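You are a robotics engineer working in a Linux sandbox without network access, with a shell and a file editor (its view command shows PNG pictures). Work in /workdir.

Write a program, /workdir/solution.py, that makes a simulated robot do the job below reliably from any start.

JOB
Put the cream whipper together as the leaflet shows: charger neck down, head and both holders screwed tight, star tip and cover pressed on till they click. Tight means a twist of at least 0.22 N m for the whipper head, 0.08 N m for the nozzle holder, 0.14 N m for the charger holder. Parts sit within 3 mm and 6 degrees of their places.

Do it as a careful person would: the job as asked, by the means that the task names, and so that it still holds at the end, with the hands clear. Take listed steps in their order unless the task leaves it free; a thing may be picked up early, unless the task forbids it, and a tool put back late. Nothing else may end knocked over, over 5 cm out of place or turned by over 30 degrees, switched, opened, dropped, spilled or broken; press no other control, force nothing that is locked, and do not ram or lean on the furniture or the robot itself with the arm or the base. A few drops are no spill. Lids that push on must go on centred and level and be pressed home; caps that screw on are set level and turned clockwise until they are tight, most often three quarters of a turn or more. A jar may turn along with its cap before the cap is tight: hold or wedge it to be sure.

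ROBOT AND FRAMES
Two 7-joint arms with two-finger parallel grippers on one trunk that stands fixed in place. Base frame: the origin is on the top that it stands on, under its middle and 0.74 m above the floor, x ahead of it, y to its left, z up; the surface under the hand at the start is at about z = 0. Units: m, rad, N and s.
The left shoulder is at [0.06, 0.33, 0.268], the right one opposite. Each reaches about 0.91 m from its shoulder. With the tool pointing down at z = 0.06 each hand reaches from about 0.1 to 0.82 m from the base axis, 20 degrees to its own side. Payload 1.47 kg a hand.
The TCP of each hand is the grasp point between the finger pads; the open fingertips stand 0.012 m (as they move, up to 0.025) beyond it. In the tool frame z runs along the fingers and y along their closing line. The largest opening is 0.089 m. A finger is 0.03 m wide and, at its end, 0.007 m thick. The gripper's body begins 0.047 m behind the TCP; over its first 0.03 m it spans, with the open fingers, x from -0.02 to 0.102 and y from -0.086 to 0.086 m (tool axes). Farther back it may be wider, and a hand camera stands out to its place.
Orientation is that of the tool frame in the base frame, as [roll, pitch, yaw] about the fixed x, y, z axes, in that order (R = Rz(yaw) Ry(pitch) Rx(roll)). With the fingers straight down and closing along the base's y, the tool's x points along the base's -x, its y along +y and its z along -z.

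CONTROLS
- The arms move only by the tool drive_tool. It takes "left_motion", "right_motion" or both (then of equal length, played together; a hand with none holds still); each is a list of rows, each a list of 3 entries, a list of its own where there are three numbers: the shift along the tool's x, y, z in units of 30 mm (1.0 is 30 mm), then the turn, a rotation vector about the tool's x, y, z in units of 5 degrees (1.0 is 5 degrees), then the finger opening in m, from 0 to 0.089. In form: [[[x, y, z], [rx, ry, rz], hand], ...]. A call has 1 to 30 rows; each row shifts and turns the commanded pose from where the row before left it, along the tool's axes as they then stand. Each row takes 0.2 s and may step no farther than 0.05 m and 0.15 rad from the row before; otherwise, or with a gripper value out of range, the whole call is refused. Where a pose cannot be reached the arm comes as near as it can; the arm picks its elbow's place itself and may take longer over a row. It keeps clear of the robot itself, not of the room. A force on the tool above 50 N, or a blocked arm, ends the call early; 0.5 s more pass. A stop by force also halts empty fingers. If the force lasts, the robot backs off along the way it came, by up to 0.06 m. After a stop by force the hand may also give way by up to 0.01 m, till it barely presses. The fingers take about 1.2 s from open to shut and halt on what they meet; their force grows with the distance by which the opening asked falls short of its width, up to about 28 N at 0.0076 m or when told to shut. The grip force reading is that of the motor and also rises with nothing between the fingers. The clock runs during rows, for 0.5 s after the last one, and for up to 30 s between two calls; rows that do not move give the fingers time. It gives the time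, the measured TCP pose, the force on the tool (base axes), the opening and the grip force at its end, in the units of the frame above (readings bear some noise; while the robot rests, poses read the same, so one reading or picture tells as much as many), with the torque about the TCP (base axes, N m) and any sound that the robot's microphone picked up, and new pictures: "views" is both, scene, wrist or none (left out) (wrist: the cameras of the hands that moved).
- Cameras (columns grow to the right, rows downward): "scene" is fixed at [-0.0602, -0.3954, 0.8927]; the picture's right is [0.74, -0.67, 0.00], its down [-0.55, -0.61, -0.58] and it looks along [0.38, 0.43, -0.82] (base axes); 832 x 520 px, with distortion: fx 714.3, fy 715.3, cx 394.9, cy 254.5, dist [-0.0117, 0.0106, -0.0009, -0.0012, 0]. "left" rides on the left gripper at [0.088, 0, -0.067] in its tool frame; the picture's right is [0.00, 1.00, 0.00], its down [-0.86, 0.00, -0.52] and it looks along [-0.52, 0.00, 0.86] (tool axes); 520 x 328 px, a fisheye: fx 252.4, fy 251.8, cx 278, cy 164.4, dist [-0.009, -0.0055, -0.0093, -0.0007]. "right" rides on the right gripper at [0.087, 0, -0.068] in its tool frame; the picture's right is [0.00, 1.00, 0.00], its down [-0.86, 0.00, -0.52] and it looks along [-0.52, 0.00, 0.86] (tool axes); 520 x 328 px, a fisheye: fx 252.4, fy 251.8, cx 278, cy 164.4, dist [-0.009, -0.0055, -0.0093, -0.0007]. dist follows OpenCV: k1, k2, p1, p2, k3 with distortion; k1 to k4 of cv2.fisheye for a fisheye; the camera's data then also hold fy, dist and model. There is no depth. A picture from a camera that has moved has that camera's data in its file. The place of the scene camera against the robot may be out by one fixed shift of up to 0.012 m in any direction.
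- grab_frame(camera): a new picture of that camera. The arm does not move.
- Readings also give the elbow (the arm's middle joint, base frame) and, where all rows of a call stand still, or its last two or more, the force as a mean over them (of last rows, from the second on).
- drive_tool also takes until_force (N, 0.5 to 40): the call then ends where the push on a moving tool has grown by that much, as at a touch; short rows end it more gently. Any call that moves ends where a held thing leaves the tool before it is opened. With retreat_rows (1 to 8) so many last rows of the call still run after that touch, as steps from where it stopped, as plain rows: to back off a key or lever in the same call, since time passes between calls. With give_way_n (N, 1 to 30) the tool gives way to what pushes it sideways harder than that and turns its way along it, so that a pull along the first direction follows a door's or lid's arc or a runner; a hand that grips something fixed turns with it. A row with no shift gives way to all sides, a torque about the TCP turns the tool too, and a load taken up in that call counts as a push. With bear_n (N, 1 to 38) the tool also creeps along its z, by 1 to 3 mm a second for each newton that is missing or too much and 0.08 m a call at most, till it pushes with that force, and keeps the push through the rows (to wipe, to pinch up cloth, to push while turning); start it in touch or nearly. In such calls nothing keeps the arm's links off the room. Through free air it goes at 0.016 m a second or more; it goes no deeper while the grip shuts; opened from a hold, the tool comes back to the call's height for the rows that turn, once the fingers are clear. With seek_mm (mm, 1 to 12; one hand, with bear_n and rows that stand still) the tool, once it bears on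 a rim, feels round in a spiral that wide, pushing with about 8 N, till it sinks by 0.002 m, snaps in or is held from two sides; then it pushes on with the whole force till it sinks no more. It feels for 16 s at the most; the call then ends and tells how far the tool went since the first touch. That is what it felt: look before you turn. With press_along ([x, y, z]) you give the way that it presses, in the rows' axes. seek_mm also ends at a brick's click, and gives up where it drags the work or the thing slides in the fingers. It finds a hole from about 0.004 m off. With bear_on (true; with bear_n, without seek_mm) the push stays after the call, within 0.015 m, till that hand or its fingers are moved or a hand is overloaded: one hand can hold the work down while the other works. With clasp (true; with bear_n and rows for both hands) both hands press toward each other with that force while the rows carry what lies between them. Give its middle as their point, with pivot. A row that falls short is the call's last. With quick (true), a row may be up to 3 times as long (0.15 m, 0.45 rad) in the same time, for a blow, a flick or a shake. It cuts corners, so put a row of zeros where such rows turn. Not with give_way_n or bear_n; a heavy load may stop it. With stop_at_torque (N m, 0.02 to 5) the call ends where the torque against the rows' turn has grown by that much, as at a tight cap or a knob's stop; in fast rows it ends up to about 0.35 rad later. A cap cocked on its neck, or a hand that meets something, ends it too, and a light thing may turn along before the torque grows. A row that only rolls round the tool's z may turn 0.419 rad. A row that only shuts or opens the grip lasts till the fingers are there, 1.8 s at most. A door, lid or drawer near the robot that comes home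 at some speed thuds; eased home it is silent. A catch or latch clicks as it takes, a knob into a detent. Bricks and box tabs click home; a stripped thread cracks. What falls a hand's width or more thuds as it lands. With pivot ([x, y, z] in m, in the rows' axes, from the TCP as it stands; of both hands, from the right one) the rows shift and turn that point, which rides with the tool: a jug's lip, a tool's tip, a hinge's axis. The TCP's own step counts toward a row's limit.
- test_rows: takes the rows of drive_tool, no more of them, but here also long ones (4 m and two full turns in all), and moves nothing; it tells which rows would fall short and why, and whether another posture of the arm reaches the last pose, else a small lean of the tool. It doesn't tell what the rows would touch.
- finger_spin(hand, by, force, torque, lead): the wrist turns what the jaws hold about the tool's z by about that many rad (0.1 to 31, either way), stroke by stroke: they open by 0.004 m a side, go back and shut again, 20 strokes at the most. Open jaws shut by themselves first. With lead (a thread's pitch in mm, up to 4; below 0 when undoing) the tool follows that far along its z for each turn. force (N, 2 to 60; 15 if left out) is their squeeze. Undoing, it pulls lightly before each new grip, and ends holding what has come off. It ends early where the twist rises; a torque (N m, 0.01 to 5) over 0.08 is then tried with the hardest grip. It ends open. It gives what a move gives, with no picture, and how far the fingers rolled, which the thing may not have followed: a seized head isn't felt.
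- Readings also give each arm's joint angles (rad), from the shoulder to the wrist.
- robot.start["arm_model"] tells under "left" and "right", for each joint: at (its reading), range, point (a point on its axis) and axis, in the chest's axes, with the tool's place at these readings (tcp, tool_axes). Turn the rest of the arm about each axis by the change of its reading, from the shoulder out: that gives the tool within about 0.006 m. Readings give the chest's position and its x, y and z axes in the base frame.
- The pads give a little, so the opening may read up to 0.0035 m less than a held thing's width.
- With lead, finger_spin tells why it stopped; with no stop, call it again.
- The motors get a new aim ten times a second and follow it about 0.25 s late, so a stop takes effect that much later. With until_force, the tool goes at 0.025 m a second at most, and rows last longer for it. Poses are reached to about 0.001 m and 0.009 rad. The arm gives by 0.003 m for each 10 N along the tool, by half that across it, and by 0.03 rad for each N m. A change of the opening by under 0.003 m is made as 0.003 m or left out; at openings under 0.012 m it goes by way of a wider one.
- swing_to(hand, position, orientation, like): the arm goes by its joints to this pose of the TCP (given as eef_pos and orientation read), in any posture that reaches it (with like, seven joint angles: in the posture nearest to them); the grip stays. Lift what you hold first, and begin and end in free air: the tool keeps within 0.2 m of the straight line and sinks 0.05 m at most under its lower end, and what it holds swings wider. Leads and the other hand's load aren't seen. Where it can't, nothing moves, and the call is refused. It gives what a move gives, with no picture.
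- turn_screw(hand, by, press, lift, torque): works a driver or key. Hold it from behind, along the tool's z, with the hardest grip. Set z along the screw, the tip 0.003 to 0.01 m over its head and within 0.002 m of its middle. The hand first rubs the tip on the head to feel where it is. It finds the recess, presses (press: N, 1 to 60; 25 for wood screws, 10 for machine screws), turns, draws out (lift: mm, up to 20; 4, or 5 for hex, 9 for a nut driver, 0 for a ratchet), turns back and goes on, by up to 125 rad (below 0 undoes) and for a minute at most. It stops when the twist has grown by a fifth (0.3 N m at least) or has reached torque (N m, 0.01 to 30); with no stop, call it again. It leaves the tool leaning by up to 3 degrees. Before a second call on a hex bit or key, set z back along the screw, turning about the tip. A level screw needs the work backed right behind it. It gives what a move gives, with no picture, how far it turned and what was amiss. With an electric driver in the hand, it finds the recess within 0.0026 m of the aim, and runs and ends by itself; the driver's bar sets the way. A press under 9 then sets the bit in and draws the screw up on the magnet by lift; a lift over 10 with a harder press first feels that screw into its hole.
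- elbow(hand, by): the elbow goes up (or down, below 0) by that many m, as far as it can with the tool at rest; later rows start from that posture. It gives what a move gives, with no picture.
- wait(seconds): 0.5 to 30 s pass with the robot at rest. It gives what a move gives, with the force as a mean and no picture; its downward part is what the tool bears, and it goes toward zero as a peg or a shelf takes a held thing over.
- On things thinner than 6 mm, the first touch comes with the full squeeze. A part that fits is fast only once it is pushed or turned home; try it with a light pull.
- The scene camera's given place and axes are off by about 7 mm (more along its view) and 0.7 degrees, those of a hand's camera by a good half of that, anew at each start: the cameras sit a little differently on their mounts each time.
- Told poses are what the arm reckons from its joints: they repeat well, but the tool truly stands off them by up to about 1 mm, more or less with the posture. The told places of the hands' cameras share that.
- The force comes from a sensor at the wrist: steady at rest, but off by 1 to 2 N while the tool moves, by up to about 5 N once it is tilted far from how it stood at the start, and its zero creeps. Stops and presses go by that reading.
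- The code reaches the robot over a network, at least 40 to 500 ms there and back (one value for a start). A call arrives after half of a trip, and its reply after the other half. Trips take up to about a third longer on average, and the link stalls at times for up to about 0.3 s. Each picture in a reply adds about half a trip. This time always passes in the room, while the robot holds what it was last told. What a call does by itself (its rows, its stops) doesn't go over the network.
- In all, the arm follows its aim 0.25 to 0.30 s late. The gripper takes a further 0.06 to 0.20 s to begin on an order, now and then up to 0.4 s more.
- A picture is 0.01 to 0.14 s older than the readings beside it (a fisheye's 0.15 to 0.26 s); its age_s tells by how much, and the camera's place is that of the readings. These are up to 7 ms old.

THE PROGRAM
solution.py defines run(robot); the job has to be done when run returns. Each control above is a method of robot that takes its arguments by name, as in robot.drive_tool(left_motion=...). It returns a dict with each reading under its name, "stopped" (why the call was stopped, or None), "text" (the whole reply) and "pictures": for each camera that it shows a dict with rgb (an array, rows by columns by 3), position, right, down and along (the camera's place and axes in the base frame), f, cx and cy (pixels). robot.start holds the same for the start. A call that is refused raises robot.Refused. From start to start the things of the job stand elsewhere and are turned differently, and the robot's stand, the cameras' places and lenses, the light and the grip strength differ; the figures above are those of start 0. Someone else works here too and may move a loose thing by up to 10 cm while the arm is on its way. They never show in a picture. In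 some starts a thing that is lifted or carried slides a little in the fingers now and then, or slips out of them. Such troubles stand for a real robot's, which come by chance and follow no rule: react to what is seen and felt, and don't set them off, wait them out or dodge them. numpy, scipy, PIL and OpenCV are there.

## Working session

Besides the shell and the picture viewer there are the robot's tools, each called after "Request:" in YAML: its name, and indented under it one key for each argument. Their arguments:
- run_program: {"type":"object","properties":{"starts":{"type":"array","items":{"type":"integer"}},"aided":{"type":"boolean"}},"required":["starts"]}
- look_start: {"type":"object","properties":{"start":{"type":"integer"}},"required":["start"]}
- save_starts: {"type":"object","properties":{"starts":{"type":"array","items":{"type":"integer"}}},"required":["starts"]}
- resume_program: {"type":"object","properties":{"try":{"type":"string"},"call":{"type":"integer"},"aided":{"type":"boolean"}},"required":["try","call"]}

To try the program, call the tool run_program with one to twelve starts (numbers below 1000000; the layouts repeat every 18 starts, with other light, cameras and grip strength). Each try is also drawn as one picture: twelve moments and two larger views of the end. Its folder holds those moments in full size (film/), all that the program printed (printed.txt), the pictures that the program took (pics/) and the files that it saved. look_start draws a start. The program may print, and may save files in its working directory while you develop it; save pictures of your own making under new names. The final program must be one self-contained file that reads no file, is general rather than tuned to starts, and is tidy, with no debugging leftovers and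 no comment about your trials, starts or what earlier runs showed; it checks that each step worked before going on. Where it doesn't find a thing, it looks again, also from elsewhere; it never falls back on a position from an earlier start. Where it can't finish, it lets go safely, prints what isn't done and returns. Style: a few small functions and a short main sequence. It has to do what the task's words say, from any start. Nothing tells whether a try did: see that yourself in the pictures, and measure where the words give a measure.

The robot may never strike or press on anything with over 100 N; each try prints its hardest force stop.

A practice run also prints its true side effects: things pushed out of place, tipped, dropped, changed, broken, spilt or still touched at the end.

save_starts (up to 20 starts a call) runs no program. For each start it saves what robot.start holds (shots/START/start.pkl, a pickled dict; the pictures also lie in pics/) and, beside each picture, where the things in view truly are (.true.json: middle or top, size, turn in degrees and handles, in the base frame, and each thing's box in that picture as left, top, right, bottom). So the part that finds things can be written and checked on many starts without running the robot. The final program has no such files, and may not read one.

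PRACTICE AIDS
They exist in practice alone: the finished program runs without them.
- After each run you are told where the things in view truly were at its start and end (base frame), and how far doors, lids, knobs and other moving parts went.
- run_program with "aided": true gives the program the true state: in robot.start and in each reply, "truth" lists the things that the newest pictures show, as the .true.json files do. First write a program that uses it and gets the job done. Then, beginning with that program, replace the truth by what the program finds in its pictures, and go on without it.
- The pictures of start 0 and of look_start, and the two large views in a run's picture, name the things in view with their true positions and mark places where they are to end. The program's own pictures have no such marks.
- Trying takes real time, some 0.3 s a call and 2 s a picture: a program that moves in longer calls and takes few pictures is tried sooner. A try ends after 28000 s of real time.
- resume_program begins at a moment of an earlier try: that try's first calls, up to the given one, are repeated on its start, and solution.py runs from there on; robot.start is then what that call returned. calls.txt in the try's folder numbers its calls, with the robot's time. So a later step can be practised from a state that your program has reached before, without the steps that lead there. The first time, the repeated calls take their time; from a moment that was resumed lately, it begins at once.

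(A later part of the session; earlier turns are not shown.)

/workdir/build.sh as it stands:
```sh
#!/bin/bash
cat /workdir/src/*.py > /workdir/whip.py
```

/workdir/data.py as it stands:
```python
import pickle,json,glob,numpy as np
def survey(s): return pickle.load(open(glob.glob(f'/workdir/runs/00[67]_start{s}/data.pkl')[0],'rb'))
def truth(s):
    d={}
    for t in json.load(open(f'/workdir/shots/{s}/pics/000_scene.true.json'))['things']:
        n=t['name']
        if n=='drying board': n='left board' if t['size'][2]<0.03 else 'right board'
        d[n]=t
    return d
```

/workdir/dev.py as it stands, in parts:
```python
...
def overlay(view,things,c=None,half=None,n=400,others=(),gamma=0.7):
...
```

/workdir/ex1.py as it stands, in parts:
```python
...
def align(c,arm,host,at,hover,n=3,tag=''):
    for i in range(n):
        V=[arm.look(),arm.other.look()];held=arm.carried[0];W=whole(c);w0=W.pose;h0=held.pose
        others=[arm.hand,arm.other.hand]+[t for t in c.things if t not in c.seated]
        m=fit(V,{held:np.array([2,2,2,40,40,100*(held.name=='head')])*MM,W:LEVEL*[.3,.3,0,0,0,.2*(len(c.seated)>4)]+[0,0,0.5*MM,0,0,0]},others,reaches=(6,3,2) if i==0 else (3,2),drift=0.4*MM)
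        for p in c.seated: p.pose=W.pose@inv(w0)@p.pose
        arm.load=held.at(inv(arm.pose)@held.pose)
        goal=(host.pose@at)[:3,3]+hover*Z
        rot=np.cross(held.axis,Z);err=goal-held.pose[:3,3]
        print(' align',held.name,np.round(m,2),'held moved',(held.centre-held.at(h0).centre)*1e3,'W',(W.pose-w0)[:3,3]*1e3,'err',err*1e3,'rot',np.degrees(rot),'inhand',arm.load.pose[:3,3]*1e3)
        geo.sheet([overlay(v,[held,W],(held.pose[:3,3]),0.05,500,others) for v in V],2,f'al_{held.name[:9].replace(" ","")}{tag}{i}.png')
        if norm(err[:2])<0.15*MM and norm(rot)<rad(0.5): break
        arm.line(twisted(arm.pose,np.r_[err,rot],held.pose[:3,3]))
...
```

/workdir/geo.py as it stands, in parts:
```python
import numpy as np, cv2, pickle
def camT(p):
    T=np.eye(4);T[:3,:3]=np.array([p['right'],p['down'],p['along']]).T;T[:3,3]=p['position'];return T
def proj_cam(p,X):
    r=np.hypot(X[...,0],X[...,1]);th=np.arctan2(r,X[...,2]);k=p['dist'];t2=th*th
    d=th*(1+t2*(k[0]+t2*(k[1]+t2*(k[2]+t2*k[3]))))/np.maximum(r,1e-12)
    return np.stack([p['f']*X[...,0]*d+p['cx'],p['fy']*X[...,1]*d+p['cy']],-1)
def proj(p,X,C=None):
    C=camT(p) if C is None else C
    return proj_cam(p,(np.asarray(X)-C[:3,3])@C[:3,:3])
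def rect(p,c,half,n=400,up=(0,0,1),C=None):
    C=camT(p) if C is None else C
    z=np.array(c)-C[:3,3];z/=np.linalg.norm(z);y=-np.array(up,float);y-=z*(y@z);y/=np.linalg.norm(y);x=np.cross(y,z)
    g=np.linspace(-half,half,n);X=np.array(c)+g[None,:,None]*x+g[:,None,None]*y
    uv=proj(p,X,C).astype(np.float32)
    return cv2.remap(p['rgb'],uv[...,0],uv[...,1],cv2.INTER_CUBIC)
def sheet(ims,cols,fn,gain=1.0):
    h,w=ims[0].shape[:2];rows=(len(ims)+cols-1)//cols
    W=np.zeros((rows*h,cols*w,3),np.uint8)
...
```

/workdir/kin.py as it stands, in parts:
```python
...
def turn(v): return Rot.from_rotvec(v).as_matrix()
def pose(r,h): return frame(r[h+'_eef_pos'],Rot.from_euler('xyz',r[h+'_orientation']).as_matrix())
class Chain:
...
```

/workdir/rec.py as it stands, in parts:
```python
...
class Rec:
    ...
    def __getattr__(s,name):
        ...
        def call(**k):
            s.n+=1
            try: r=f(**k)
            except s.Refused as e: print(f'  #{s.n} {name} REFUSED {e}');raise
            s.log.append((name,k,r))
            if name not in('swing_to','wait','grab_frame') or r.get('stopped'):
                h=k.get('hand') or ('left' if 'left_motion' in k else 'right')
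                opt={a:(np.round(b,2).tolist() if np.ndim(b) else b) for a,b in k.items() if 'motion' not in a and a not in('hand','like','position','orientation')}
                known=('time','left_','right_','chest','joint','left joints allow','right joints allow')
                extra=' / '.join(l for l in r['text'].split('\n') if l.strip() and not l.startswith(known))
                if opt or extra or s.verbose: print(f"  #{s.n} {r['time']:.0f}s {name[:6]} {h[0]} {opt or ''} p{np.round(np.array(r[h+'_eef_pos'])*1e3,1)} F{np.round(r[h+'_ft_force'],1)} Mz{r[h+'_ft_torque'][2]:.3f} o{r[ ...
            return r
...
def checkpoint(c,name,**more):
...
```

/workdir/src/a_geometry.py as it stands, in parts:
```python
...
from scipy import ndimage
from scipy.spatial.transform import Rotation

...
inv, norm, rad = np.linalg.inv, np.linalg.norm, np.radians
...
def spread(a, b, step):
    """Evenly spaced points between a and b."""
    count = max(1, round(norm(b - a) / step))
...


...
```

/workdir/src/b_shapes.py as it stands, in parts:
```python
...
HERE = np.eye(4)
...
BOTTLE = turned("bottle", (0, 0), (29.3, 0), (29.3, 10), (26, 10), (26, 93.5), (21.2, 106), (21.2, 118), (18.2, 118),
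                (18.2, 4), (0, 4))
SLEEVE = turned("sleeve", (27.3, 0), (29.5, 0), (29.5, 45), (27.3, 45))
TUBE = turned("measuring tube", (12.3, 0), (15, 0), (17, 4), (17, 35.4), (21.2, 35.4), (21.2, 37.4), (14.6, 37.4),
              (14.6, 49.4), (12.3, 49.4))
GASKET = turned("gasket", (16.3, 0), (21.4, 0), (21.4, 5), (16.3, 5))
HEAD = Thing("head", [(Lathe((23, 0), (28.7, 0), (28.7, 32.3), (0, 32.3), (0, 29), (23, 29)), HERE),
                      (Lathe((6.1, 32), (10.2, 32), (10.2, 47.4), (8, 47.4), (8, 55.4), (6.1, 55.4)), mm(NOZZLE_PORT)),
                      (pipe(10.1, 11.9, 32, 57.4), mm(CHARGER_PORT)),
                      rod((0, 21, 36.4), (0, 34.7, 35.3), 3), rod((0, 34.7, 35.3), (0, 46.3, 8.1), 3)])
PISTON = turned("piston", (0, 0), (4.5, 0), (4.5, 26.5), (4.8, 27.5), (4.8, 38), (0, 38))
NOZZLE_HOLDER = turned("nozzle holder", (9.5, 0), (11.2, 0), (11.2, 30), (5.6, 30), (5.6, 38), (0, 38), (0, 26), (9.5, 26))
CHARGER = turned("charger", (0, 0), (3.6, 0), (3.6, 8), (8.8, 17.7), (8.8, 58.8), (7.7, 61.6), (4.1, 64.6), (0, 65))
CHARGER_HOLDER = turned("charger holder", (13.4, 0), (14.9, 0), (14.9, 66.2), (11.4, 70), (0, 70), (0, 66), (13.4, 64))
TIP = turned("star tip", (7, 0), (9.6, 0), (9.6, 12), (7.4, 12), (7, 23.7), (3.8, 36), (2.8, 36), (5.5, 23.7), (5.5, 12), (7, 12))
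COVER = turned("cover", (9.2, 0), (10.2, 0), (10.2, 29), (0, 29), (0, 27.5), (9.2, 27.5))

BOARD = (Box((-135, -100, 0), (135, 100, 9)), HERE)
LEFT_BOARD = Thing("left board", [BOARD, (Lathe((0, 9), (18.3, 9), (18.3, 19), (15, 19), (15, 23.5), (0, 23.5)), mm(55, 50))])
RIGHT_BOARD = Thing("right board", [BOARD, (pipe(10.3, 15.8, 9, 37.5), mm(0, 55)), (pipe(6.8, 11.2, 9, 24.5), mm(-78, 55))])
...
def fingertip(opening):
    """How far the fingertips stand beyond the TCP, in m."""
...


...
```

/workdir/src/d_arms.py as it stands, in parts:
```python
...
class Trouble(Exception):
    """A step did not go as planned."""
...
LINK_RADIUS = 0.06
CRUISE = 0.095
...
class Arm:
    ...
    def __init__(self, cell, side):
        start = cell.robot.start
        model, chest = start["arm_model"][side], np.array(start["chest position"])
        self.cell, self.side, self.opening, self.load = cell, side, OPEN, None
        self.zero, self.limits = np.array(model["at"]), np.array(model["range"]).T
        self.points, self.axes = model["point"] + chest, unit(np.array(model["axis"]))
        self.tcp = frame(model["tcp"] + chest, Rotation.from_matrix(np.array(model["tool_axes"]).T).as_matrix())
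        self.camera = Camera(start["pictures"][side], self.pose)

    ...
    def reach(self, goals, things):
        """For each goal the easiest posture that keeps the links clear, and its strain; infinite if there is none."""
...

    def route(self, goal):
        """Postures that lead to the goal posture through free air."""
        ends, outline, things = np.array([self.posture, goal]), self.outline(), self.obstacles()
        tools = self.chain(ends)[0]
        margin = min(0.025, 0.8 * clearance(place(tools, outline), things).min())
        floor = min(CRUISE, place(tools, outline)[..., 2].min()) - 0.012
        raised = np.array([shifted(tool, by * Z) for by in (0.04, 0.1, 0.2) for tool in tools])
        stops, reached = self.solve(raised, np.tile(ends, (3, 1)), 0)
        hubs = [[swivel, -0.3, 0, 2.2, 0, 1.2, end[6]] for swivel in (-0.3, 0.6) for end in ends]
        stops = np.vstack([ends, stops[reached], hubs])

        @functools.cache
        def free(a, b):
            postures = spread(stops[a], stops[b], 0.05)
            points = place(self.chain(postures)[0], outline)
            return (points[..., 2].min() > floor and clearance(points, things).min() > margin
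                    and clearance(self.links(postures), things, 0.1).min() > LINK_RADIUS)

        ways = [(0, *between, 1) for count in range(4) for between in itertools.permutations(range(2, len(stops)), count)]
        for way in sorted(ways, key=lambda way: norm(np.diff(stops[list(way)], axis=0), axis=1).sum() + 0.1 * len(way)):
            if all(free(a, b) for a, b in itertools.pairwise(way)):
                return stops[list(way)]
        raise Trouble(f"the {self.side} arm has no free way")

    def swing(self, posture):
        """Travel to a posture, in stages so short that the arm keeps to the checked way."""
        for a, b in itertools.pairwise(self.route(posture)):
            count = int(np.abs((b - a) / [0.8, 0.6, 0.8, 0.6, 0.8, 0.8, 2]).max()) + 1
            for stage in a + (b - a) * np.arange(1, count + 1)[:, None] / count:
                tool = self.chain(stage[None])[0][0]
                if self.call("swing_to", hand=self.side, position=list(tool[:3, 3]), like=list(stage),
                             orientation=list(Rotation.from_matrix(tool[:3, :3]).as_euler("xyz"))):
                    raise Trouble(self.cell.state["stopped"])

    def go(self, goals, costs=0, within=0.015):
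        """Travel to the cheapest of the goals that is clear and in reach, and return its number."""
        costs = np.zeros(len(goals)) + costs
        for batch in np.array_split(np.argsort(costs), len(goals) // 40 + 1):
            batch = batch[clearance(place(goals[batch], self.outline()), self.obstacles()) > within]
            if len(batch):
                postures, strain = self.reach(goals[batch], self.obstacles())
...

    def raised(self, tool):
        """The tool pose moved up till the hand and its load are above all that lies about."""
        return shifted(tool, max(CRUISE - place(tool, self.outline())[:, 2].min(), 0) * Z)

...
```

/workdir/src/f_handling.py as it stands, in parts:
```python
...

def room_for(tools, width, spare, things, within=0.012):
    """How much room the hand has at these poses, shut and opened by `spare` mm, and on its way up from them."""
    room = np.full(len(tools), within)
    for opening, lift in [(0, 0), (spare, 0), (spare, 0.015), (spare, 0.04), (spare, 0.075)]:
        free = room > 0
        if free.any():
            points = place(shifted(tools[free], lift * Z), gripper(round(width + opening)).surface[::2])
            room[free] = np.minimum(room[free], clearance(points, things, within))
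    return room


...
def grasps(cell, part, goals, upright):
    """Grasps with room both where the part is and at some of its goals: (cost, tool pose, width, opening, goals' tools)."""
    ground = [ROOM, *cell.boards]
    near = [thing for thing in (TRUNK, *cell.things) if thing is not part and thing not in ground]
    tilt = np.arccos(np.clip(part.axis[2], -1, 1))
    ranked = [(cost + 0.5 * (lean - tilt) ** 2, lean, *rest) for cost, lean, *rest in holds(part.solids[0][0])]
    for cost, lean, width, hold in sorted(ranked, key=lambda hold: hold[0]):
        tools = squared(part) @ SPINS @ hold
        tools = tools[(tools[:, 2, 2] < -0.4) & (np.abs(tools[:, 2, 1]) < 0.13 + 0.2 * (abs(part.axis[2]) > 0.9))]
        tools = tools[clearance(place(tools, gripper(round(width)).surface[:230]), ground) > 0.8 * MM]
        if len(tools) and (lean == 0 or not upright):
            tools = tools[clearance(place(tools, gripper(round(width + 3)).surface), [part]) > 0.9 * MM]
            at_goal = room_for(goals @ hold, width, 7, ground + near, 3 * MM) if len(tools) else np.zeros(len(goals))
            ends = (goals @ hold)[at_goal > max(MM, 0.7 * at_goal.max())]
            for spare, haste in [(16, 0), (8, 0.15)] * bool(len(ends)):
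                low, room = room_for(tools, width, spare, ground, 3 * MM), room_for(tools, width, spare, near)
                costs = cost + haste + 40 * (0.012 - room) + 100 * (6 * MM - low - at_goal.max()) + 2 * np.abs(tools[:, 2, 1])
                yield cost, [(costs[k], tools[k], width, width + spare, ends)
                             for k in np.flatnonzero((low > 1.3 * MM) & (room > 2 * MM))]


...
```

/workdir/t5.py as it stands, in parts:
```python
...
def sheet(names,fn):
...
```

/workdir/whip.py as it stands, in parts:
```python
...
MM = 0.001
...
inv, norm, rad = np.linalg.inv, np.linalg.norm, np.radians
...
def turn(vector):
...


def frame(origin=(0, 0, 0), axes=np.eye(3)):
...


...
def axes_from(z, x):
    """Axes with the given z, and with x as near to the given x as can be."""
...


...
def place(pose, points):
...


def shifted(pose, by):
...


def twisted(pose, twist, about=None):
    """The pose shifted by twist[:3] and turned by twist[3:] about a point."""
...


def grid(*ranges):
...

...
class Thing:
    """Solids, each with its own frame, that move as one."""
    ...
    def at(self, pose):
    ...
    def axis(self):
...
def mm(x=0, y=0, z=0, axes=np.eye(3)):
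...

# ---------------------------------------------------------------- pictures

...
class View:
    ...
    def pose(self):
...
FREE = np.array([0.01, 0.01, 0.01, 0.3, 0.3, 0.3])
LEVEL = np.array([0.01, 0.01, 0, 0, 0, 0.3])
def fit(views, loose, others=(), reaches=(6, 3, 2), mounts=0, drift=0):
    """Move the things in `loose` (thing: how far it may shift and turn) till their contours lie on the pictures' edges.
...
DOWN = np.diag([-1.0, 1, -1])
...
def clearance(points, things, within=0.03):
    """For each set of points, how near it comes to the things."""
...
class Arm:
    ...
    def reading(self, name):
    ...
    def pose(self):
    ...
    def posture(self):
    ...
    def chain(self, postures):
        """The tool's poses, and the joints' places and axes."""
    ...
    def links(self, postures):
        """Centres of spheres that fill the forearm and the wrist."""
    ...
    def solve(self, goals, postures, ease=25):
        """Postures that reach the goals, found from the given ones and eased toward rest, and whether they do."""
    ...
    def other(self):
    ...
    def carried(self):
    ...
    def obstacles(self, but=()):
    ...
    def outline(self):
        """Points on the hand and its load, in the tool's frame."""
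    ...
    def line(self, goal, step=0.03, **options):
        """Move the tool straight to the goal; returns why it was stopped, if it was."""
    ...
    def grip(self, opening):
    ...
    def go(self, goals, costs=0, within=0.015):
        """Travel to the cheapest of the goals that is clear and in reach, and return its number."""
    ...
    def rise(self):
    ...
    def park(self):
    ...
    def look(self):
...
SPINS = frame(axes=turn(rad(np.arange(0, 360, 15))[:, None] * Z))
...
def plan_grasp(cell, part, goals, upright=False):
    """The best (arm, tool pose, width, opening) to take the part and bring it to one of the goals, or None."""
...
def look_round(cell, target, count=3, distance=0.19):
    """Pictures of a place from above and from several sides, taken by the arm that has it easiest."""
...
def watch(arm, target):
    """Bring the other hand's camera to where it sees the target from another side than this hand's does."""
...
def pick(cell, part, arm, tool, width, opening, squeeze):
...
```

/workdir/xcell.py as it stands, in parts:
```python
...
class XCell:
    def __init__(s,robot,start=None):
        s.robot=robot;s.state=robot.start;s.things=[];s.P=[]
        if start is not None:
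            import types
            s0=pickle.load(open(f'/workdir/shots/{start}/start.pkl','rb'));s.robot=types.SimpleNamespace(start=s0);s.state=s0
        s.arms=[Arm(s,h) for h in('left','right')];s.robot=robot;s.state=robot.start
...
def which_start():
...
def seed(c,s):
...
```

```bash
cd /workdir; cat runs/015_start1/log.txt | cut -c1-150
```

```text
  #3 54s drive_ l  p[419.5 293.7  58.6] F[ 0.  -0.1  0. ] Mz-0.010 o40.3 g1 j7 0.89 stopped in row 1 (left hand): the held thing left the tool; the co
40 25 z 58.5 [0.1, 0.0, 0.0] 0.0403 0.3 [([0.42, 0.293, 0.041], 0)] [0.361, 0.248, 0.012]
40 25 z 58.4 [0.3, 0.0, 0.0] 0.0403 0.5 [([0.42, 0.293, 0.041], 0)] [0.361, 0.248, 0.012]
  #10 71s drive_ l {'until_force': 3} p[419.4 293.7  42. ] F[-0.1  0.1  0.2] Mz0.000 o40.3 g0 j7 0.88 
  put [([0.419, 0.293, 0.022], 0)]
  #16 77s drive_ l  p[420.3 293.4  58.6] F[-0.2  0.2  0.5] Mz-0.010 o38.5 g0 j7 0.89 stopped in row 1 (left hand): the held thing left the tool; the c
38 25 z 58.3 [-0.3, 0.3, 0.6] 0.0377 0.1 [([0.42, 0.294, 0.022], 0)] [0.361, 0.248, 0.012]
38 25 z 58.3 [-0.1, 0.3, 0.7] 0.0377 0.1 [([0.42, 0.294, 0.022], 0)] [0.361, 0.248, 0.012]
  put [([0.42, 0.294, 0.022], 0)]
38 5 z 57.9 [-0.1, 0.2, 0.1] 0.0377 0.0 [([0.42, 0.293, 0.022], 0)] [0.361, 0.248, 0.012]
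38 5 z 57.9 [-0.2, 0.4, 0.3] 0.0377 0.1 [([0.42, 0.293, 0.022], 0)] [0.361, 0.248, 0.012]
  put [([0.42, 0.293, 0.022], 0)]
  #40 120s drive_ l  p[419.9 294.5  58.7] F[-0.2 -0.1  0.2] Mz-0.010 o35.1 g0 j7 0.89 stopped in row 1 (left hand): the held thing left the tool; the 
35 25 z 58.3 [-0.3, 0.1, -0.1] 0.0348 0.0 [([0.42, 0.295, 0.022], 0)] [0.36, 0.25, 0.012]
35 25 z 58.3 [-0.4, 0.0, -0.1] 0.0348 0.0 [([0.42, 0.295, 0.022], 0)] [0.36, 0.25, 0.012]
  put [([0.42, 0.295, 0.022], 0)]
  #52 142s drive_ l  p[419.2 294.1  58.2] F[-0.3  0.   0. ] Mz0.000 o23.1 g0 j7 0.90 stopped in row 1 (left hand): the held thing left the tool; the c
31 25 z 58.4 [-0.5, 0.1, 0.1] 0.0312 0.1 [([0.421, 0.295, 0.022], 0)] [0.362, 0.251, 0.012]
31 25 z 58.3 [-0.4, 0.1, 0.0] 0.0312 0.0 [([0.421, 0.295, 0.022], 0)] [0.362, 0.251, 0.012]
  put [([0.421, 0.295, 0.022], 0)]
```

View /workdir/runs/015_start1/s.png

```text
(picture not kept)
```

```bash
cd /workdir; cat > solution.py <<'E'
import sys; sys.path.insert(0,'/workdir')
from ex1 import *
def tr(c,n): return [(t['centre'],t['tilt']) for t in c.robot.log[-1][2]['truth'] if n in t['name']]
def run(robot):
    sys.stdout=open('log0.txt','w');out=open('log.txt','w');c=XCell(robot,1);seed(c,1);c.robot=Rec(robot);c.robot.verbose=False;L,R=c.arms;L.opening=0.056;P=c.parts
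    try:
        T=L.pose
        for off in (0,0.8,-0.8):
          for o in (42,41.3,40.6,40,39.4,38.8):
            L.look();g=np.array(tr(c,'gasket')[0][0]);T[:2,3]=g[:2]+off*MM*T[:2,1]
            L.line(shifted(T,-7.5*MM*Z));L.grip(o*MM);s0=dict(c.state)
            L.line(shifted(L.pose,0.024*Z),step=25*MM)
            L.call('wait',seconds=2);s=dict(c.state)
            L.look();t=tr(c,'gasket');print(off,o,'shut',s0['left_opening'],s0['left_gripper_force'],'z %.1f'%(L.pose[2,3]*1e3),s['left_opening'],t,file=out,flush=True)
            if t[0][0][2]>0.027: L.line(shifted(L.pose,(0.0235-t[0][0][2])*Z),until_force=3)
            L.grip(0.056)
    except Exception: traceback.print_exc(file=out)
    sys.stdout.flush()
E
```

```text
(no output)
```

Request:
resume_program:
  try: "012_start1"
  call: 36
  aided: true

```text
start 1: the program ran to its end; ended at 228 s after 169 calls; force stops 0; side effects: none; picture: runs/016_start1/film.png
truly, at the start (base frame, m): whipper bottle middle [0.321, 0.056, 0.059], turned -78.0 degrees; grip sleeve middle [0.474, 0.204, 0.032], turned -178.0 degrees; measuring tube middle [0.224, 0.198, 0.034], turned 117.0 degrees; gasket middle [0.42, 0.294, 0.022], turned 85.0 degrees; valve piston middle [0.235, -0.183, 0.028], turned -86.0 degrees; cream charger middle [0.234, -0.277, 0.033], turned 122.0 degrees; whipper head middle [0.376, 0.217, 0.038], turned 98.0 degrees; nozzle holder middle [0.474, -0.107, 0.021], turned 138.0 degrees; charger holder middle [0.301, -0.212, 0.024], turned -171.0 degrees; star tip middle [0.403, -0.074, 0.017], turned -108.0 degrees; tip cover middle [0.465, -0.249, 0.019], turned -97.0 degrees; drying board middle [0.347, -0.159, 0.019], turned -89.0 degrees; leaflet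 middle [0.63, 0.03, 0.133], turned -90.0 degrees; drying board middle [0.361, 0.248, 0.012], turned -95.0 degrees
truly, at the end (base frame, m): whipper bottle middle [0.321, 0.056, 0.059], turned -78.0 degrees; grip sleeve middle [0.475, 0.203, 0.032], turned -179.0 degrees; measuring tube middle [0.224, 0.198, 0.034], turned 117.0 degrees; gasket middle [0.42, 0.293, 0.022], turned 90.0 degrees; valve piston middle [0.235, -0.183, 0.028], turned -86.0 degrees; cream charger middle [0.234, -0.277, 0.033], turned 122.0 degrees; whipper head middle [0.376, 0.216, 0.038], turned 98.0 degrees; nozzle holder middle [0.474, -0.107, 0.021], turned 138.0 degrees; charger holder middle [0.301, -0.212, 0.024], turned -171.0 degrees; star tip middle [0.403, -0.074, 0.017], turned -108.0 degrees; tip cover middle [0.465, -0.249, 0.019], turned -97.0 degrees; drying board middle [0.361, 0.248, 0.012], turned -95.0 degrees; leaflet middle [0.63, 0.03, 0.133], turned -90.0 degrees
```

```bash
cd /workdir; cat runs/016_start1/log.txt | cut -c1-150
```

```text
0 42 shut 0.0424 0.0 z 58.0 0.0424 [([0.42, 0.294, 0.022], 0)]
0 41.3 shut 0.0416 1.0 z 58.2 0.0416 [([0.419, 0.294, 0.039], 1)]
0 40.6 shut 0.0416 1.6 z 57.7 0.0408 [([0.42, 0.294, 0.041], 1)]
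0 40 shut 0.0416 2.4 z 58.3 0.04 [([0.419, 0.294, 0.022], 0)]
0 39.4 shut 0.0411 5.4 z 57.9 0.0393 [([0.419, 0.294, 0.039], 3)]
0 38.8 shut 0.0408 6.1 z 57.8 0.0385 [([0.42, 0.294, 0.022], 0)]
0.8 42 shut 0.0424 0.1 z 57.6 0.0424 [([0.42, 0.294, 0.022], 0)]
0.8 41.3 shut 0.0411 0.1 z 57.9 0.0411 [([0.42, 0.294, 0.022], 0)]
0.8 40.6 shut 0.0408 1.5 z 58.8 0.0408 [([0.421, 0.293, 0.044], 0)]
0.8 40 shut 0.0408 3.2 z 58.5 0.04 [([0.422, 0.292, 0.041], 0)]
0.8 39.4 shut 0.0408 5.0 z 58.9 0.0387 [([0.422, 0.292, 0.022], 0)]
0.8 38.8 shut 0.0408 4.7 z 57.8 0.0387 [([0.422, 0.292, 0.022], 0)]
-0.8 42 shut 0.0421 0.2 z 58.4 0.0421 [([0.421, 0.293, 0.022], 0)]
-0.8 41.3 shut 0.0411 0.0 z 57.7 0.0411 [([0.421, 0.293, 0.045], 3)]
-0.8 40.6 shut 0.0408 1.8 z 57.7 0.0403 [([0.42, 0.293, 0.039], 1)]
-0.8 40 shut 0.0411 3.3 z 57.9 0.04 [([0.421, 0.293, 0.022], 0)]
-0.8 39.4 shut 0.0411 5.3 z 58.4 0.0387 [([0.421, 0.293, 0.022], 0)]
-0.8 38.8 shut 0.0408 5.1 z 57.7 0.0387 [([0.42, 0.293, 0.022], 0)]
```

```bash
cd /workdir; cat t8.py | head -40; cat > fake.py <<'E'
# kinematic stand-in for the robot (no physics, no pictures)
from dev import *
import pickle
class Fake:
    class Refused(Exception): pass
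    def __init__(s,start):
        s.start=pickle.load(open(f'/workdir/shots/{start}/start.pkl','rb'));s.state={k:v for k,v in s.start.items()};s.state['stopped']=None;s.n=0;s.t=0;s.cell=None
    def arm(s,h): return s.cell.arms[h=='right']
    def put(s,h,q,T=None):
        T=s.arm(h).chain(np.array(q)[None])[0][0] if T is None else T
        s.state[h+'_joint angles']=list(q);s.state[h+'_eef_pos']=list(T[:3,3]);s.state[h+'_orientation']=list(Rotation.from_matrix(T[:3,:3]).as_euler('xyz'))
    def out(s,dt): s.n+=1;s.t+=dt;s.state['time']=s.t;s.state['text']='';return dict(s.state)
    def swing_to(s,hand,position,orientation,like): s.put(hand,like);return s.out(2)
    def drive_tool(s,left_motion=None,right_motion=None,**k):
        h='left' if left_motion else 'right';a=s.arm(h);T=a.pose;q=a.posture[None]
        for sh,r,o in left_motion or right_motion:
            T=T@frame(np.array(sh)*0.03,turn(np.array(r)*rad(5)));q,ok=a.solve(T[None],q,0)
            if not ok[0]: print('   !! row falls short',h,np.round(q,2))
        s.put(h,q[0],T);s.state[h+'_opening']=o;return s.out(0.7+0.2*len(left_motion or right_motion))
    def wait(s,seconds): return s.out(seconds)
    def grab_frame(s,camera):
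        a=s.arm(camera);C=a.pose@a.camera.told;p=dict(s.start['pictures'][camera]);p.update(position=C[:3,3],right=C[:3,0],down=C[:3,1],along=C[:3,2])
        return dict(s.out(0.5),pictures={camera:p})
E
cat > t10.py <<'E'
from xcell import *;from fake import *
import whip
s=1;rb=Fake(s);c=XCell(rb);rb.cell=c;seed(c,s);P=c.parts
p=P['measuring tube'];goal=P['bottle'].pose@mm(0,0,82.6)
look_round(c,p.centre)
g=plan_grasp(c,p,goal@SPINS);arm=g[0];pick(c,p,*g,8)
tools=frame(goal[:3,3])@SPINS@inv(arm.load.pose);k=arm.go(shifted(tools,0.06*Z),within=3*MM)
print(arm.side,arm.pose,arm.other.pose)
o=arm.other;orig=o.route
def route(goal):
    ends=np.array([o.posture,goal]);tools=o.chain(ends)[0];print(ends,tools[:,:3,3])
    for t in o.obstacles(): print(t.name,clearance(place(tools,o.outline()),[t]),clearance(o.links(ends),[t],0.1))
    return orig(goal)
o.route=route
t=time.time();watch(arm,goal[:3,3]+0.037*Z);print(time.time()-t,rb.n)
E
OMP_NUM_THREADS=1 python t10.py 2>&1 | tail -40
```

```text
from xcell import *
import types
SEAT={'sleeve':(0,26),'measuring tube':(0,82.6),'gasket':(0,120),'head':(0,104),'piston':(NOZZLE_PORT,104+34),'nozzle holder':(NOZZLE_PORT,104+47.4),'charger':(CHARGER_PORT,104+36),'charger holder':(CHARGER_PORT,104+39),'star tip':(NOZZLE_PORT,104+77.4),'cover':(NOZZLE_PORT,104+89.4)}
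for s in map(int,sys.argv[1:]):
    s0=pickle.load(open(f'shots/{s}/start.pkl','rb'));c=XCell(types.SimpleNamespace(start=s0));seed(c,s);o=[]
    B=frame(c.parts['bottle'].pose[:3,3],turn(Z*rad(120)))
    for n,(x,z) in SEAT.items():
        p=c.parts[n];t0=time.time();goal=B@mm(x,0,z)
        g=plan_grasp(c,p,goal@SPINS)
        if g is None: o.append(f'**{n} NONE (%.0fs)**'%(time.time()-t0))
        else:
            h=inv(p.pose)@g[1]@frame(fingertip(g[2]*MM)*Z)
            o.append('%s %s %d° w%d+%d z%d (%.0fs)'%(n[:4]+n[-2:],g[0].side[0],np.degrees(np.arccos(min(1,-h[2,2])))+.5,g[2],g[3]-g[2],h[2,3]*1e3,time.time()-t0))
        p.pose=goal@mm(0,0,-16*(n=='sleeve'))
    print(s,' | '.join(o),flush=True)
right [[-1.   -0.    0.    0.32]
 [-0.    1.   -0.    0.06]
 [ 0.   -0.   -1.    0.21]
 [ 0.    0.    0.    1.  ]] [[ 0.   -1.    0.    0.22]
 [-1.   -0.    0.    0.52]
 [ 0.   -0.   -1.    0.35]
 [ 0.    0.    0.    1.  ]]
[[-0.18 -0.88 -0.4   2.32 -0.3   1.66 -2.04]
 [ 0.1   0.57  0.01  1.99  0.93  1.73  2.14]] [[0.22 0.52 0.35]
 [0.38 0.09 0.13]]
room [0.03 0.03] [0.1 0.1]
trunk [0.03 0.03] [0.1 0.1]
left board [0.03 0.03] [0.1 0.1]
right board [0.03 0.03] [0.1 0.1]
leaflet [0.03 0.03] [0.1  0.08]
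bottle [0.03 0.03] [0.1 0.1]
sleeve [0.03 0.03] [0.1 0.1]
gasket [0.03 0.03] [0.1 0.1]
head [0.03 0.03] [0.1 0.1]
piston [0.03 0.03] [0.1 0.1]
nozzle holder [0.03 0.03] [0.1 0.1]
charger [0.03 0.03] [0.1 0.1]
charger holder [0.03 0.03] [0.1 0.1]
star tip [0.03 0.03] [0.1 0.1]
cover [0.03 0.03] [0.1 0.1]
hand [0.03 0.03] [0.1 0.1]
arm [0.03 0.03] [0.1 0.1]
measuring tube [0.03 0.02] [0.1 0.1]
0.2004995346069336 25
```

```bash
cd /workdir; python - <<'E'
import re
p='src/d_arms.py';s=open(p).read()
a=s.index('    def route(self, goal):');b=s.index('    def raised(self, tool):')
s=s[:a]+'''    def route(self, goal):
        """Postures that lead to the goal posture through free air; none if there is no way."""
        ends, outline, things = np.array([self.posture, goal]), self.outline(), self.obstacles()
        tools = self.chain(ends)[0]
        margin = min(0.025, 0.8 * clearance(place(tools, outline), things).min())
        floor = min(CRUISE, place(tools, outline)[..., 2].min()) - 0.012
        eased = np.array([shifted(tool, up * Z - back * tool[:3, 2]) for up in (0, 0.04, 0.12) for back in (0, 0.05, 0.12) for tool in tools])
        stops, reached = self.solve(eased[2:], np.tile(ends, (8, 1)), 0)
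        hubs = [[swivel, -0.3, 0, 2.1, 0, 1.2, end[6]] for swivel in (-0.8, -0.2, 0.4, 1) for end in ends]
        stops = np.vstack([ends, stops[reached], hubs])

        @functools.cache
        def free(a, b):
            postures = spread(stops[a], stops[b], 0.04)
            points = place(self.chain(postures)[0], outline)
            return (points[..., 2].min() > floor and clearance(points, things).min() > margin
                    and clearance(self.links(postures), things, 0.1).min() > LINK_RADIUS)

        lengths = norm(stops[:, None] - stops, axis=2) + 0.1
        while (onward := csgraph.dijkstra(lengths, indices=1, return_predecessors=True)[1])[0] >= 0:
            way = [0]
            while way[-1] != 1 and free(way[-1], onward[way[-1]]):
                way.append(onward[way[-1]])
            if way[-1] == 1:
                return stops[way]
            lengths[way[-1], onward[way[-1]]] = lengths[onward[way[-1]], way[-1]] = np.inf
        return []

    def swing(self, postures):
        """Travel through the postures, in stages so short that the arm keeps to the checked way."""
        for a, b in itertools.pairwise(postures):
            count = int(np.abs((b - a) / [0.8, 0.6, 0.8, 0.6, 0.8, 0.8, 2]).max()) + 1
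            for stage in a + (b - a) * np.arange(1, count + 1)[:, None] / count:
                tool = self.chain(stage[None])[0][0]
                if self.call("swing_to", hand=self.side, position=list(tool[:3, 3]), like=list(stage),
                             orientation=list(Rotation.from_matrix(tool[:3, :3]).as_euler("xyz"))):
                    raise Trouble(self.cell.state["stopped"])

    def go(self, goals, costs=0, within=0.015):
        """Travel to the cheapest of the goals that is clear and in reach, and return its number."""
        costs = np.zeros(len(goals)) + costs
        for batch in np.array_split(np.argsort(costs), len(goals) // 40 + 1):
            batch = batch[clearance(place(goals[batch], self.outline()), self.obstacles()) > within]
            if len(batch):
                postures, strain = self.reach(goals[batch], self.obstacles())
                total = costs[batch] + 0.3 * strain + 0.05 * norm(postures - self.posture, axis=1)
                for k in np.argsort(total)[:2]:
                    if np.isfinite(total[k]) and len(way := self.route(postures[k])):
                        self.swing(way)
                        return batch[k]
        raise Trouble(f"the {self.side} arm finds no free way")

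'''+s[b:]
open(p,'w').write(s)
p='src/a_geometry.py';s=open(p).read()
s=s.replace("from scipy.spatial","from scipy.sparse import csgraph\nfrom scipy.spatial")
open(p,'w').write(s)
import pickle
m=pickle.load(open('shots/1/start.pkl','rb'))['arm_model']['left'];print(m['range'])
E
./build.sh; OMP_NUM_THREADS=1 python t10.py 2>&1 | tail -1; python -V; python -c "import scipy,cv2,numpy;print(scipy.__version__,cv2.__version__,numpy.__version__)"
```

```text
[[-3.05433, 3.05433], [-2.02458, 2.05949], [-3.05433, 3.05433], [-0.05236, 3.15905], [-3.05433, 3.05433], [-1.65806, 3.10669], [-3.05433, 3.05433]]
0.19545197486877441 25
Python 3.13.15
1.16.1 4.12.0 2.3.5
```

```bash
cd /workdir; python - <<'E'
p='src/f_handling.py';s=open(p).read()
a=s.index('@functools.cache\ndef holds');b=s.index('def room_for')
s=s[:a]+'''def bands(name):
    """Where the jaws can close on a part: (opening, offset of their middle from its axis, from height, to height)."""
    if name == "sleeve":
        return np.array([(7.3, 26.2, 0, 45), (7.3, -26.2, 0, 45)]) * MM
    return [(2 * a[0], 0, a[1], b[1]) for a, b in PARTS[name].solids[0][0].sides if a[0] == b[0] and b[1] - a[1] > 4 * MM]


@functools.cache
def holds(name):
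    """Ways to hold a part: (cost, lean from its axis, width in mm, tool pose in its frame).

    The soft sleeve is pinched by its wall. The gasket creeps toward the fingertips, so it is taken deep.
    """
    found = []
    for width, offset, low, high in bands(name):
        lean, aside, height = grid(rad(np.arange(-150, 151, 15)), np.arange(-9, 10, 3) * MM,
                                   np.arange(low - 9 * MM, high + 12 * MM, 2 * MM)).reshape(-1, 3).T
        tips = frame(np.c_[aside, 0 * aside + offset, height], turn(lean[:, None] * Y) @ DOWN)
        line = place(inv(tips), spread(low * Z, high * Z, MM))
        touch = (np.abs(line[..., 0]) < 13.5 * MM) & (-38 * MM < line[..., 2]) & (line[..., 2] < -0.4 * MM)
        length = touch.sum(1)
        off_middle = np.abs((line[..., 0] * touch).sum(1)) / np.maximum(length, 1)
        cost = (0.25 * np.abs(lean) + 0.8 * (1 - np.minimum(length / 17, 1)) + 8 * off_middle
                + 15 * np.abs(aside + 0.006 * np.sin(lean)) + (60 if name == "gasket" else -2) * height)
        tools = tips @ frame(-fingertip(width) * Z)
        found += [(cost[k], abs(lean[k]), width / MM, tools[k]) for k in np.flatnonzero(length >= min(7, touch.shape[1] - 1))]
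    return found


'''+s[b:]
s=s.replace("holds(part.solids[0][0])","holds(part.name)")
open(p,'w').write(s)
p='src/b_shapes.py';s=open(p).read()
s=s.replace("\nBOARD = (","PARTS = {part.name: part for part in (BOTTLE, SLEEVE, TUBE, GASKET, HEAD, PISTON, NOZZLE_HOLDER, CHARGER, CHARGER_HOLDER, TIP, COVER)}\n\nBOARD = (")
open(p,'w').write(s)
E
./build.sh
cat > ex2.py <<'E'
from xcell import *
from rec import *
def tr(c,*ns):
    for name,k,r in c.robot.log[::-1]:
        if name=='grab_frame': return [(t['name'][-8:],t['centre'],t['foot_top_z'],t['tilt'],t['yaw']) for t in r['truth'] if any(n in t['name'] for n in ns)]
def setup(c):
    c.seats={'bottle':HERE};c.whipper=c.parts['bottle']
def seat(c,name,x,z):
    c.seats[name]=mm(x,0,z);W=Thing('whipper',[(s,T@at) for n,T in c.seats.items() for s,at in PARTS[n].solids],c.whipper.pose)
    c.things[c.things.index(c.whipper)]=W;c.whipper=W
def refit(c,p):
    V=look_round(c,p.centre);old=p.centre
    sl=LEVEL if p.axis[2]>0.999 else FREE
    m=fit(V,{p:sl},[t for t in c.things if t is not p],reaches=(6,3,2),drift=0.3*MM);print(p.name,'refit',np.round(m,2),(p.centre-old)*1e3,p.axis)
def align(c,arm,at,hover,n=3,tag=''):
    W=c.whipper
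    for i in range(n):
        V=[arm.look(),arm.other.look()];held=arm.carried[0];w0=W.pose;h0=held.pose
        others=[arm.hand,arm.other.hand]+[t for t in c.things if t is not W]
        m=fit(V,{held:np.array([2,2,2,40,40,100*(held.name=='head')])*MM,W:LEVEL*[.3,.3,0,0,0,.2*('head' in c.seats)]+[0,0,0.5*MM,0,0,0]},others,reaches=(8,4,2) if i==0 else (3,2),drift=0.4*MM)
        arm.load=held.at(inv(arm.pose)@held.pose)
        goal=(W.pose@at)[:3,3]+hover*Z
        rot=np.cross(held.axis,Z);err=goal-held.pose[:3,3]
        print(' align',held.name,np.round(m,2),'held moved',(held.centre-held.at(h0).centre)*1e3,'W',(W.pose-w0)[:3,3]*1e3,'err',err*1e3,'rot',np.degrees(rot))
        geo.sheet([overlay(v,[held,W],(held.pose[:3,3]),0.05,450,others) for v in V],2,f'al_{held.name[:9].replace(" ","")}{tag}.png')
        if norm(err[:2])<0.3*MM and norm(rot)<rad(0.7): break
        arm.line(twisted(arm.pose,np.r_[err,rot],held.pose[:3,3]))
def bring(c,p,at,hover,squeeze=8,plan_at=0):
    goal=c.whipper.pose@at;refit(c,p)
    g=plan_grasp(c,p,shifted(goal,plan_at*Z)@SPINS);arm=g[0];h=inv(p.pose)@g[1]@frame(fingertip(g[2]*MM)*Z)
    print('grasp',arm.side,g[2:],h[:3,3]*1e3,h[:3,2])
    if p.name=='gasket':
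        arm.other.park();arm.rise();arm.grip(g[3]*MM);arm.go(arm.raised(g[1])[None],within=3*MM)
        for k in range(5):
            arm.grip(g[3]*MM);arm.line(g[1],until_force=8);arm.grip(40.6*MM);held=inv(arm.pose)@p.pose@mm(z=-3);arm.line(shifted(arm.pose,0.024*Z));arm.look();print(tr(c,'gasket'))
            if tr(c,'gasket')[0][1][2]>0.03: break
        arm.load=p.at(held);c.things.remove(p);arm.rise()
    else: pick(c,p,*g,squeeze)
    tools=frame(goal[:3,3])@SPINS@inv(arm.load.pose)
    room=room_for(shifted(tools,plan_at*Z),g[2],7,c.things,3*MM);tools=tools[room>0.7*room.max()]
    k=arm.go(shifted(tools,(hover+0.02)*Z),within=3*MM);arm.line(shifted(tools[k],hover*Z))
    watch(arm,goal[:3,3]+(hover-0.003)*Z);align(c,arm,at,hover)
    return arm
def lower(c,arm,z,force=3,step=1.5*MM):
    while (d:=arm.carried[0].pose[2,3]-z)>0.7*MM:
        st=arm.line(shifted(arm.pose,-min(d,28*step)*Z),step=step,until_force=force)
        if st or d<28*step: break
    print(' lowered to',arm.carried[0].pose[:3,3]*1e3,arm.reading('ft_force'))
def release(c,arm,x,z,spare=7,lift=0.06):
    held=arm.carried[0];arm.grip(arm.reading('opening')+spare*MM);arm.load=None
    if held.name=='head': c.whipper.pose=frame(c.whipper.pose[:3,3],axes_from(Z,held.pose[:3,0]))
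    arm.line(shifted(arm.pose,lift*Z));seat(c,held.name,x,z)
def check(c,arm,name,tag=''):
    W=c.whipper;p=PARTS[name].at(W.pose@c.seats[name]);rest=Thing('w',[(s,T@at) for n,T in c.seats.items() if n!=name for s,at in PARTS[n].solids],W.pose)
    V=[arm.look(),arm.other.look()];others=[arm.hand,arm.other.hand]+[t for t in c.things if t is not W]
    m=fit(V,{p:FREE*[.2,.2,.4,.1,.1,.1],rest:LEVEL*.2},others,reaches=(8,4,2),drift=0.3*MM);print(' check',name,np.round(m,2),(inv(rest.pose)@p.pose)[:3,3]*1e3,p.axis)
    geo.sheet([overlay(v,[p,rest],p.centre,0.07,450,[arm.hand]) for v in V],2,f'ck_{name[:9].replace(" ","")}{tag}.png')
E
cat > solution.py <<'E'
import sys; sys.path.insert(0,'/workdir')
from ex2 import *
def run(robot):
    sys.stdout=open('log.txt','w');s=which_start();c=XCell(robot);seed(c,s);setup(c);c.robot=Rec(robot);c.robot.verbose=False;L,R=c.arms;P=c.parts
    try:
        a=bring(c,P['sleeve'],mm(z=10),0.115,8,0.076);lower(c,a,0.086,step=3*MM);release(c,a,0,10,spare=9);check(c,a,'sleeve');print(tr(c,'sleeve','bottle'))
        checkpoint(c,'sleeve')
        a=bring(c,P['measuring tube'],mm(z=82.6),0.041);lower(c,a,0.078);release(c,a,0,82.6);check(c,a,'measuring tube');print(tr(c,'tube','bottle'))
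        checkpoint(c,'tube')
        a=bring(c,P['gasket'],mm(z=120),0.016,plan_at=0.011);print(tr(c,'gasket'));lower(c,a,0.120,step=MM);release(c,a,0,120);check(c,a,'gasket');print(tr(c,'gasket','tube','bottle'))
        checkpoint(c,'gasket')
        a=bring(c,P['head'],mm(z=104),0.032);checkpoint(c,'head0',side=a.side);lower(c,a,0.100);a.look();a.other.look();print(tr(c,'head','gasket','tube','bottle'))
        checkpoint(c,'head',side=a.side)
    except Exception: traceback.print_exc(file=sys.stdout)
    sys.stdout.flush()
E
```

```text
(no output)
```

Request:
run_program:
  starts: [1]
  aided: true

```text
start 1: the program ran to its end; ended at 252 s after 198 calls; force stops 0; side effects: cw head is still touched; picture: runs/017_start1/film.png
truly, at the start (base frame, m): whipper bottle middle [0.321, 0.056, 0.059], turned -78.0 degrees; grip sleeve middle [0.474, 0.204, 0.032], turned -178.0 degrees; measuring tube middle [0.224, 0.198, 0.034], turned 117.0 degrees; gasket middle [0.42, 0.294, 0.022], turned 85.0 degrees; valve piston middle [0.235, -0.183, 0.028], turned -86.0 degrees; cream charger middle [0.234, -0.277, 0.033], turned 122.0 degrees; whipper head middle [0.376, 0.217, 0.038], turned 98.0 degrees; nozzle holder middle [0.474, -0.107, 0.021], turned 138.0 degrees; charger holder middle [0.301, -0.212, 0.024], turned -171.0 degrees; star tip middle [0.403, -0.074, 0.017], turned -108.0 degrees; tip cover middle [0.465, -0.249, 0.019], turned -97.0 degrees; drying board middle [0.347, -0.159, 0.019], turned -89.0 degrees; leaflet middle [0.63, 0.03, 0.133], turned -90.0 degrees; drying board middle [0.361, 0.248, 0.012], turned -95.0 degrees
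truly, at the end (base frame, m): whipper bottle middle [0.32, 0.056, 0.059], turned -78.0 degrees; grip sleeve middle [0.32, 0.056, 0.034], turned 152.0 degrees; gasket middle [0.421, 0.293, 0.022], turned 85.0 degrees; valve piston middle [0.235, -0.183, 0.028], turned -86.0 degrees; cream charger middle [0.234, -0.277, 0.033], turned 122.0 degrees; whipper head middle [0.31, 0.059, 0.142], turned 75.0 degrees; nozzle holder middle [0.474, -0.107, 0.021], turned 138.0 degrees; charger holder middle [0.301, -0.212, 0.024], turned -171.0 degrees; star tip middle [0.403, -0.074, 0.017], turned -108.0 degrees; tip cover middle [0.465, -0.249, 0.019], turned -97.0 degrees; drying board middle [0.347, -0.159, 0.019], turned -89.0 degrees; leaflet middle [0.63, 0.03, 0.133], turned -90.0 degrees; drying board middle [0.361, 0.248, 0.012], turned -95.0 degrees
```

```bash
cd /workdir; cat runs/017_start1/log.txt | cut -c1-210
```

```text
sleeve refit [0.72] [-0.75  0.23  0.  ] [0. 0. 1.]
grasp left (np.float64(7.3), np.float64(23.3)) [-26.2  -0.   35. ] [ 0.  0. -1.]
  #16 26s drive_ l {'until_force': 8} p[447.9 204.4  69.1] F[0.2 0.1 0.1] Mz0.000 o23.1 g0 j7 -1.28 
 align sleeve [0.7 0.6] held moved [ 0.04 -0.33  0.63] W [ 0.38 -1.31  0.81] err [1.46 0.01 0.36] rot [ 0.22 -0.17  0.  ]
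 align sleeve [0.71 0.56] held moved [ 0.11 -0.18 -0.05] W [0.04 0.03 0.37] err [-0.22  0.15 -0.47] rot [-0.14  0.38  0.  ]
  #34 48s drive_ l {'until_force': 3} p[298.4  68.4 144. ] F[ 0.  -0.4  0. ] Mz0.000 o7.3 g28 j7 -1.30 
 lowered to [321.42  54.63  85.16] [ 0.  -0.4  0. ]
 check sleeve [0.7  0.57] [-0.87  0.35 10.91] [ 0.01 -0.    1.  ]
[('r bottle', [0.321, 0.056, 0.059], [0.0, 0.118], 0, -78.0), ('p sleeve', [0.321, 0.056, 0.034], [0.012, 0.057], 0, 151.0)]
CHECKPOINT sleeve 40
measuring tube refit [0.66] [ 0.21 -2.57  0.  ] [0. 0. 1.]
grasp right (np.float64(29.2), np.float64(45.2)) [ 0.  -0.  38.4] [ 0.  0. -1.]
  #60 84s drive_ r {'until_force': 8} p[221.9 197.4  73. ] F[-0.2 -0.1 -0.2] Mz-0.010 o44.7 g0 j7 -2.01 
 align measuring tube [0.59 0.61] held moved [0.94 1.57 0.32] W [-0.11  0.37 -0.55] err [-2.09  0.23 -0.68] rot [ 0.33  0.24 -0.  ]
 align measuring tube [0.59 0.6 ] held moved [-0.3   0.04 -0.22] W [-0.08  0.03 -0.14] err [-0.21 -0.41  0.41] rot [ 0.28  0.12 -0.  ]
 align measuring tube [0.59 0.61] held moved [0.23 0.11 0.06] W [0.03 0.09 0.01] err [0.48 0.41 0.56] rot [ 0.12 -0.22  0.  ]
  #85 117s drive_ r {'until_force': 3} p[320.1  54.7 147.5] F[0.  0.2 0. ] Mz0.000 o29.6 g22 j7 -2.16 
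  #86 118s drive_ r {'until_force': 3} p[320.2  54.8 147.1] F[0.1 0.1 0.6] Mz0.000 o29.6 g22 j7 -2.16 stopped in row 3 (right hand): the force on the tool changed by as much as was asked; the commanded pose now
 lowered to [321.52  56.32  83.75] [0.1 0.1 0.6]
 check measuring tube [0.56 0.65] [ 0.53  0.22 82.75] [-0. -0.  1.]
[('r bottle', [0.321, 0.056, 0.059], [0.0, 0.118], 0, -78.0), ('ing tube', [0.322, 0.056, 0.108], [0.083, 0.132], 0, 103.0)]
CHECKPOINT tube 92
gasket refit [0.8] [-0.37 -0.04  0.  ] [0. 0. 1.]
grasp left (np.float64(42.8), np.float64(58.8)) [ 0.  0. -9.] [ 0.  0. -1.]
  #111 154s drive_ l {'until_force': 8} p[419.9 293.8  34.6] F[-0.3  0.   0.4] Mz0.000 o58.8 g0 j7 2.18 
  #113 157s drive_ l  p[420.3 293.4  59. ] F[-0.3  0.2  0.1] Mz-0.010 o41.6 g1 j7 2.20 stopped in row 1 (left hand): the held thing left the tool; the commanded pose is now the measured one
[('gasket', [0.42, 0.293, 0.022], [0.019, 0.024], 0, 85.0)]
  #117 161s drive_ l {'until_force': 8} p[419.5 293.7  34.8] F[0.1 0.1 0. ] Mz0.000 o58.8 g0 j7 2.18 
  #119 163s drive_ l  p[419.9 294.3  58.2] F[-0.5  0.   0.1] Mz0.000 o41.1 g1 j7 2.20 stopped in row 1 (left hand): the held thing left the tool; the commanded pose is now the measured one
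[('gasket', [0.421, 0.293, 0.035], [0.032, 0.037], 0, 85.0)]
 align gasket [0.14 0.54] held moved [ 0.84  2.04 -0.69] W [-0.42 -0.26 -0.26] err [-1.81 -2.19  0.33] rot [ 0.23  0.25 -0.  ]
 align gasket [0.11 0.54] held moved [ 0.44  0.37 -0.12] W [-0.03  0.06 -0.08] err [-0.35 -1.01 -0.45] rot [-0.53 -0.87  0.  ]
 align gasket [0.11 0.54] held moved [0.65 0.63 0.26] W [0.06 0.05 0.15] err [-0.7  -0.52  0.45] rot [ 1.02  0.48 -0.  ]
[('gasket', [0.421, 0.293, 0.022], [0.019, 0.024], 0, 85.0)]
  #145 189s drive_ l {'until_force': 3} p[318.2  51.9 143.4] F[-0.4  0.5  1.4] Mz-0.010 o40.8 g0 j7 2.13 stopped in row 17 (left hand): the force on the tool changed by as much as was asked; the commanded pose 
 lowered to [320.53  54.99 124.51] [-0.4  0.5  1.4]
 check gasket [0.33 0.57] [  0.99   1.15 118.35] [-0.04  0.    1.  ]
[('r bottle', [0.321, 0.056, 0.059], [0.0, 0.118], 0, -78.0), ('ing tube', [0.322, 0.056, 0.108], [0.083, 0.132], 0, 103.0), ('gasket', [0.421, 0.293, 0.022], [0.019, 0.024], 0, 85.0)]
CHECKPOINT gasket 151
head refit [0.51] [-0.04 -0.25  0.  ] [0. 0. 1.]
grasp left (np.float64(57.4), np.float64(73.4)) [ 0.  0. 15.] [ 0.  0. -1.]
  #169 221s drive_ l {'until_force': 8} p[386.1 218.6  47. ] F[0.1 0.2 0.4] Mz-0.010 o72.8 g0 j7 1.25 
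 align head [0.56 0.52] held moved [ 1.02 -0.1   1.46] W [0.07 0.54 0.68] err [-1.09  0.8  -0.93] rot [ 0.34 -0.86  0.  ]
 align head [0.58 0.51] held moved [0.09 0.22 0.13] W [0.08 0.07 0.32] err [ 0.24 -0.23  0.84] rot [-0.11  0.05  0.  ]
 align head [0.57 0.52] held moved [0.05 0.03 0.17] W [-0.09  0.12  0.06] err [-0.64  0.25 -0.56] rot [-0.11 -0.06  0.  ]
CHECKPOINT head0 193
  #194 250s drive_ l {'until_force': 3} p[320.3  56.1 151.3] F[-0.1  1.3 -0.2] Mz-0.010 o58.0 g24 j7 1.33 stopped in row 16 (left hand): the force on the tool changed by as much as was asked; the commanded pose
 lowered to [320.87  56.56 115.22] [-0.1  1.3 -0.2]
[('r bottle', [0.32, 0.056, 0.059], [0.0, 0.119], 0, -78.0), ('ing tube', [0.319, 0.056, 0.108], [0.083, 0.132], 0, 102.0), ('gasket', [0.421, 0.293, 0.022], [0.019, 0.024], 0, 85.0), ('per head', [0.31, 0.059,
CHECKPOINT head 198
```

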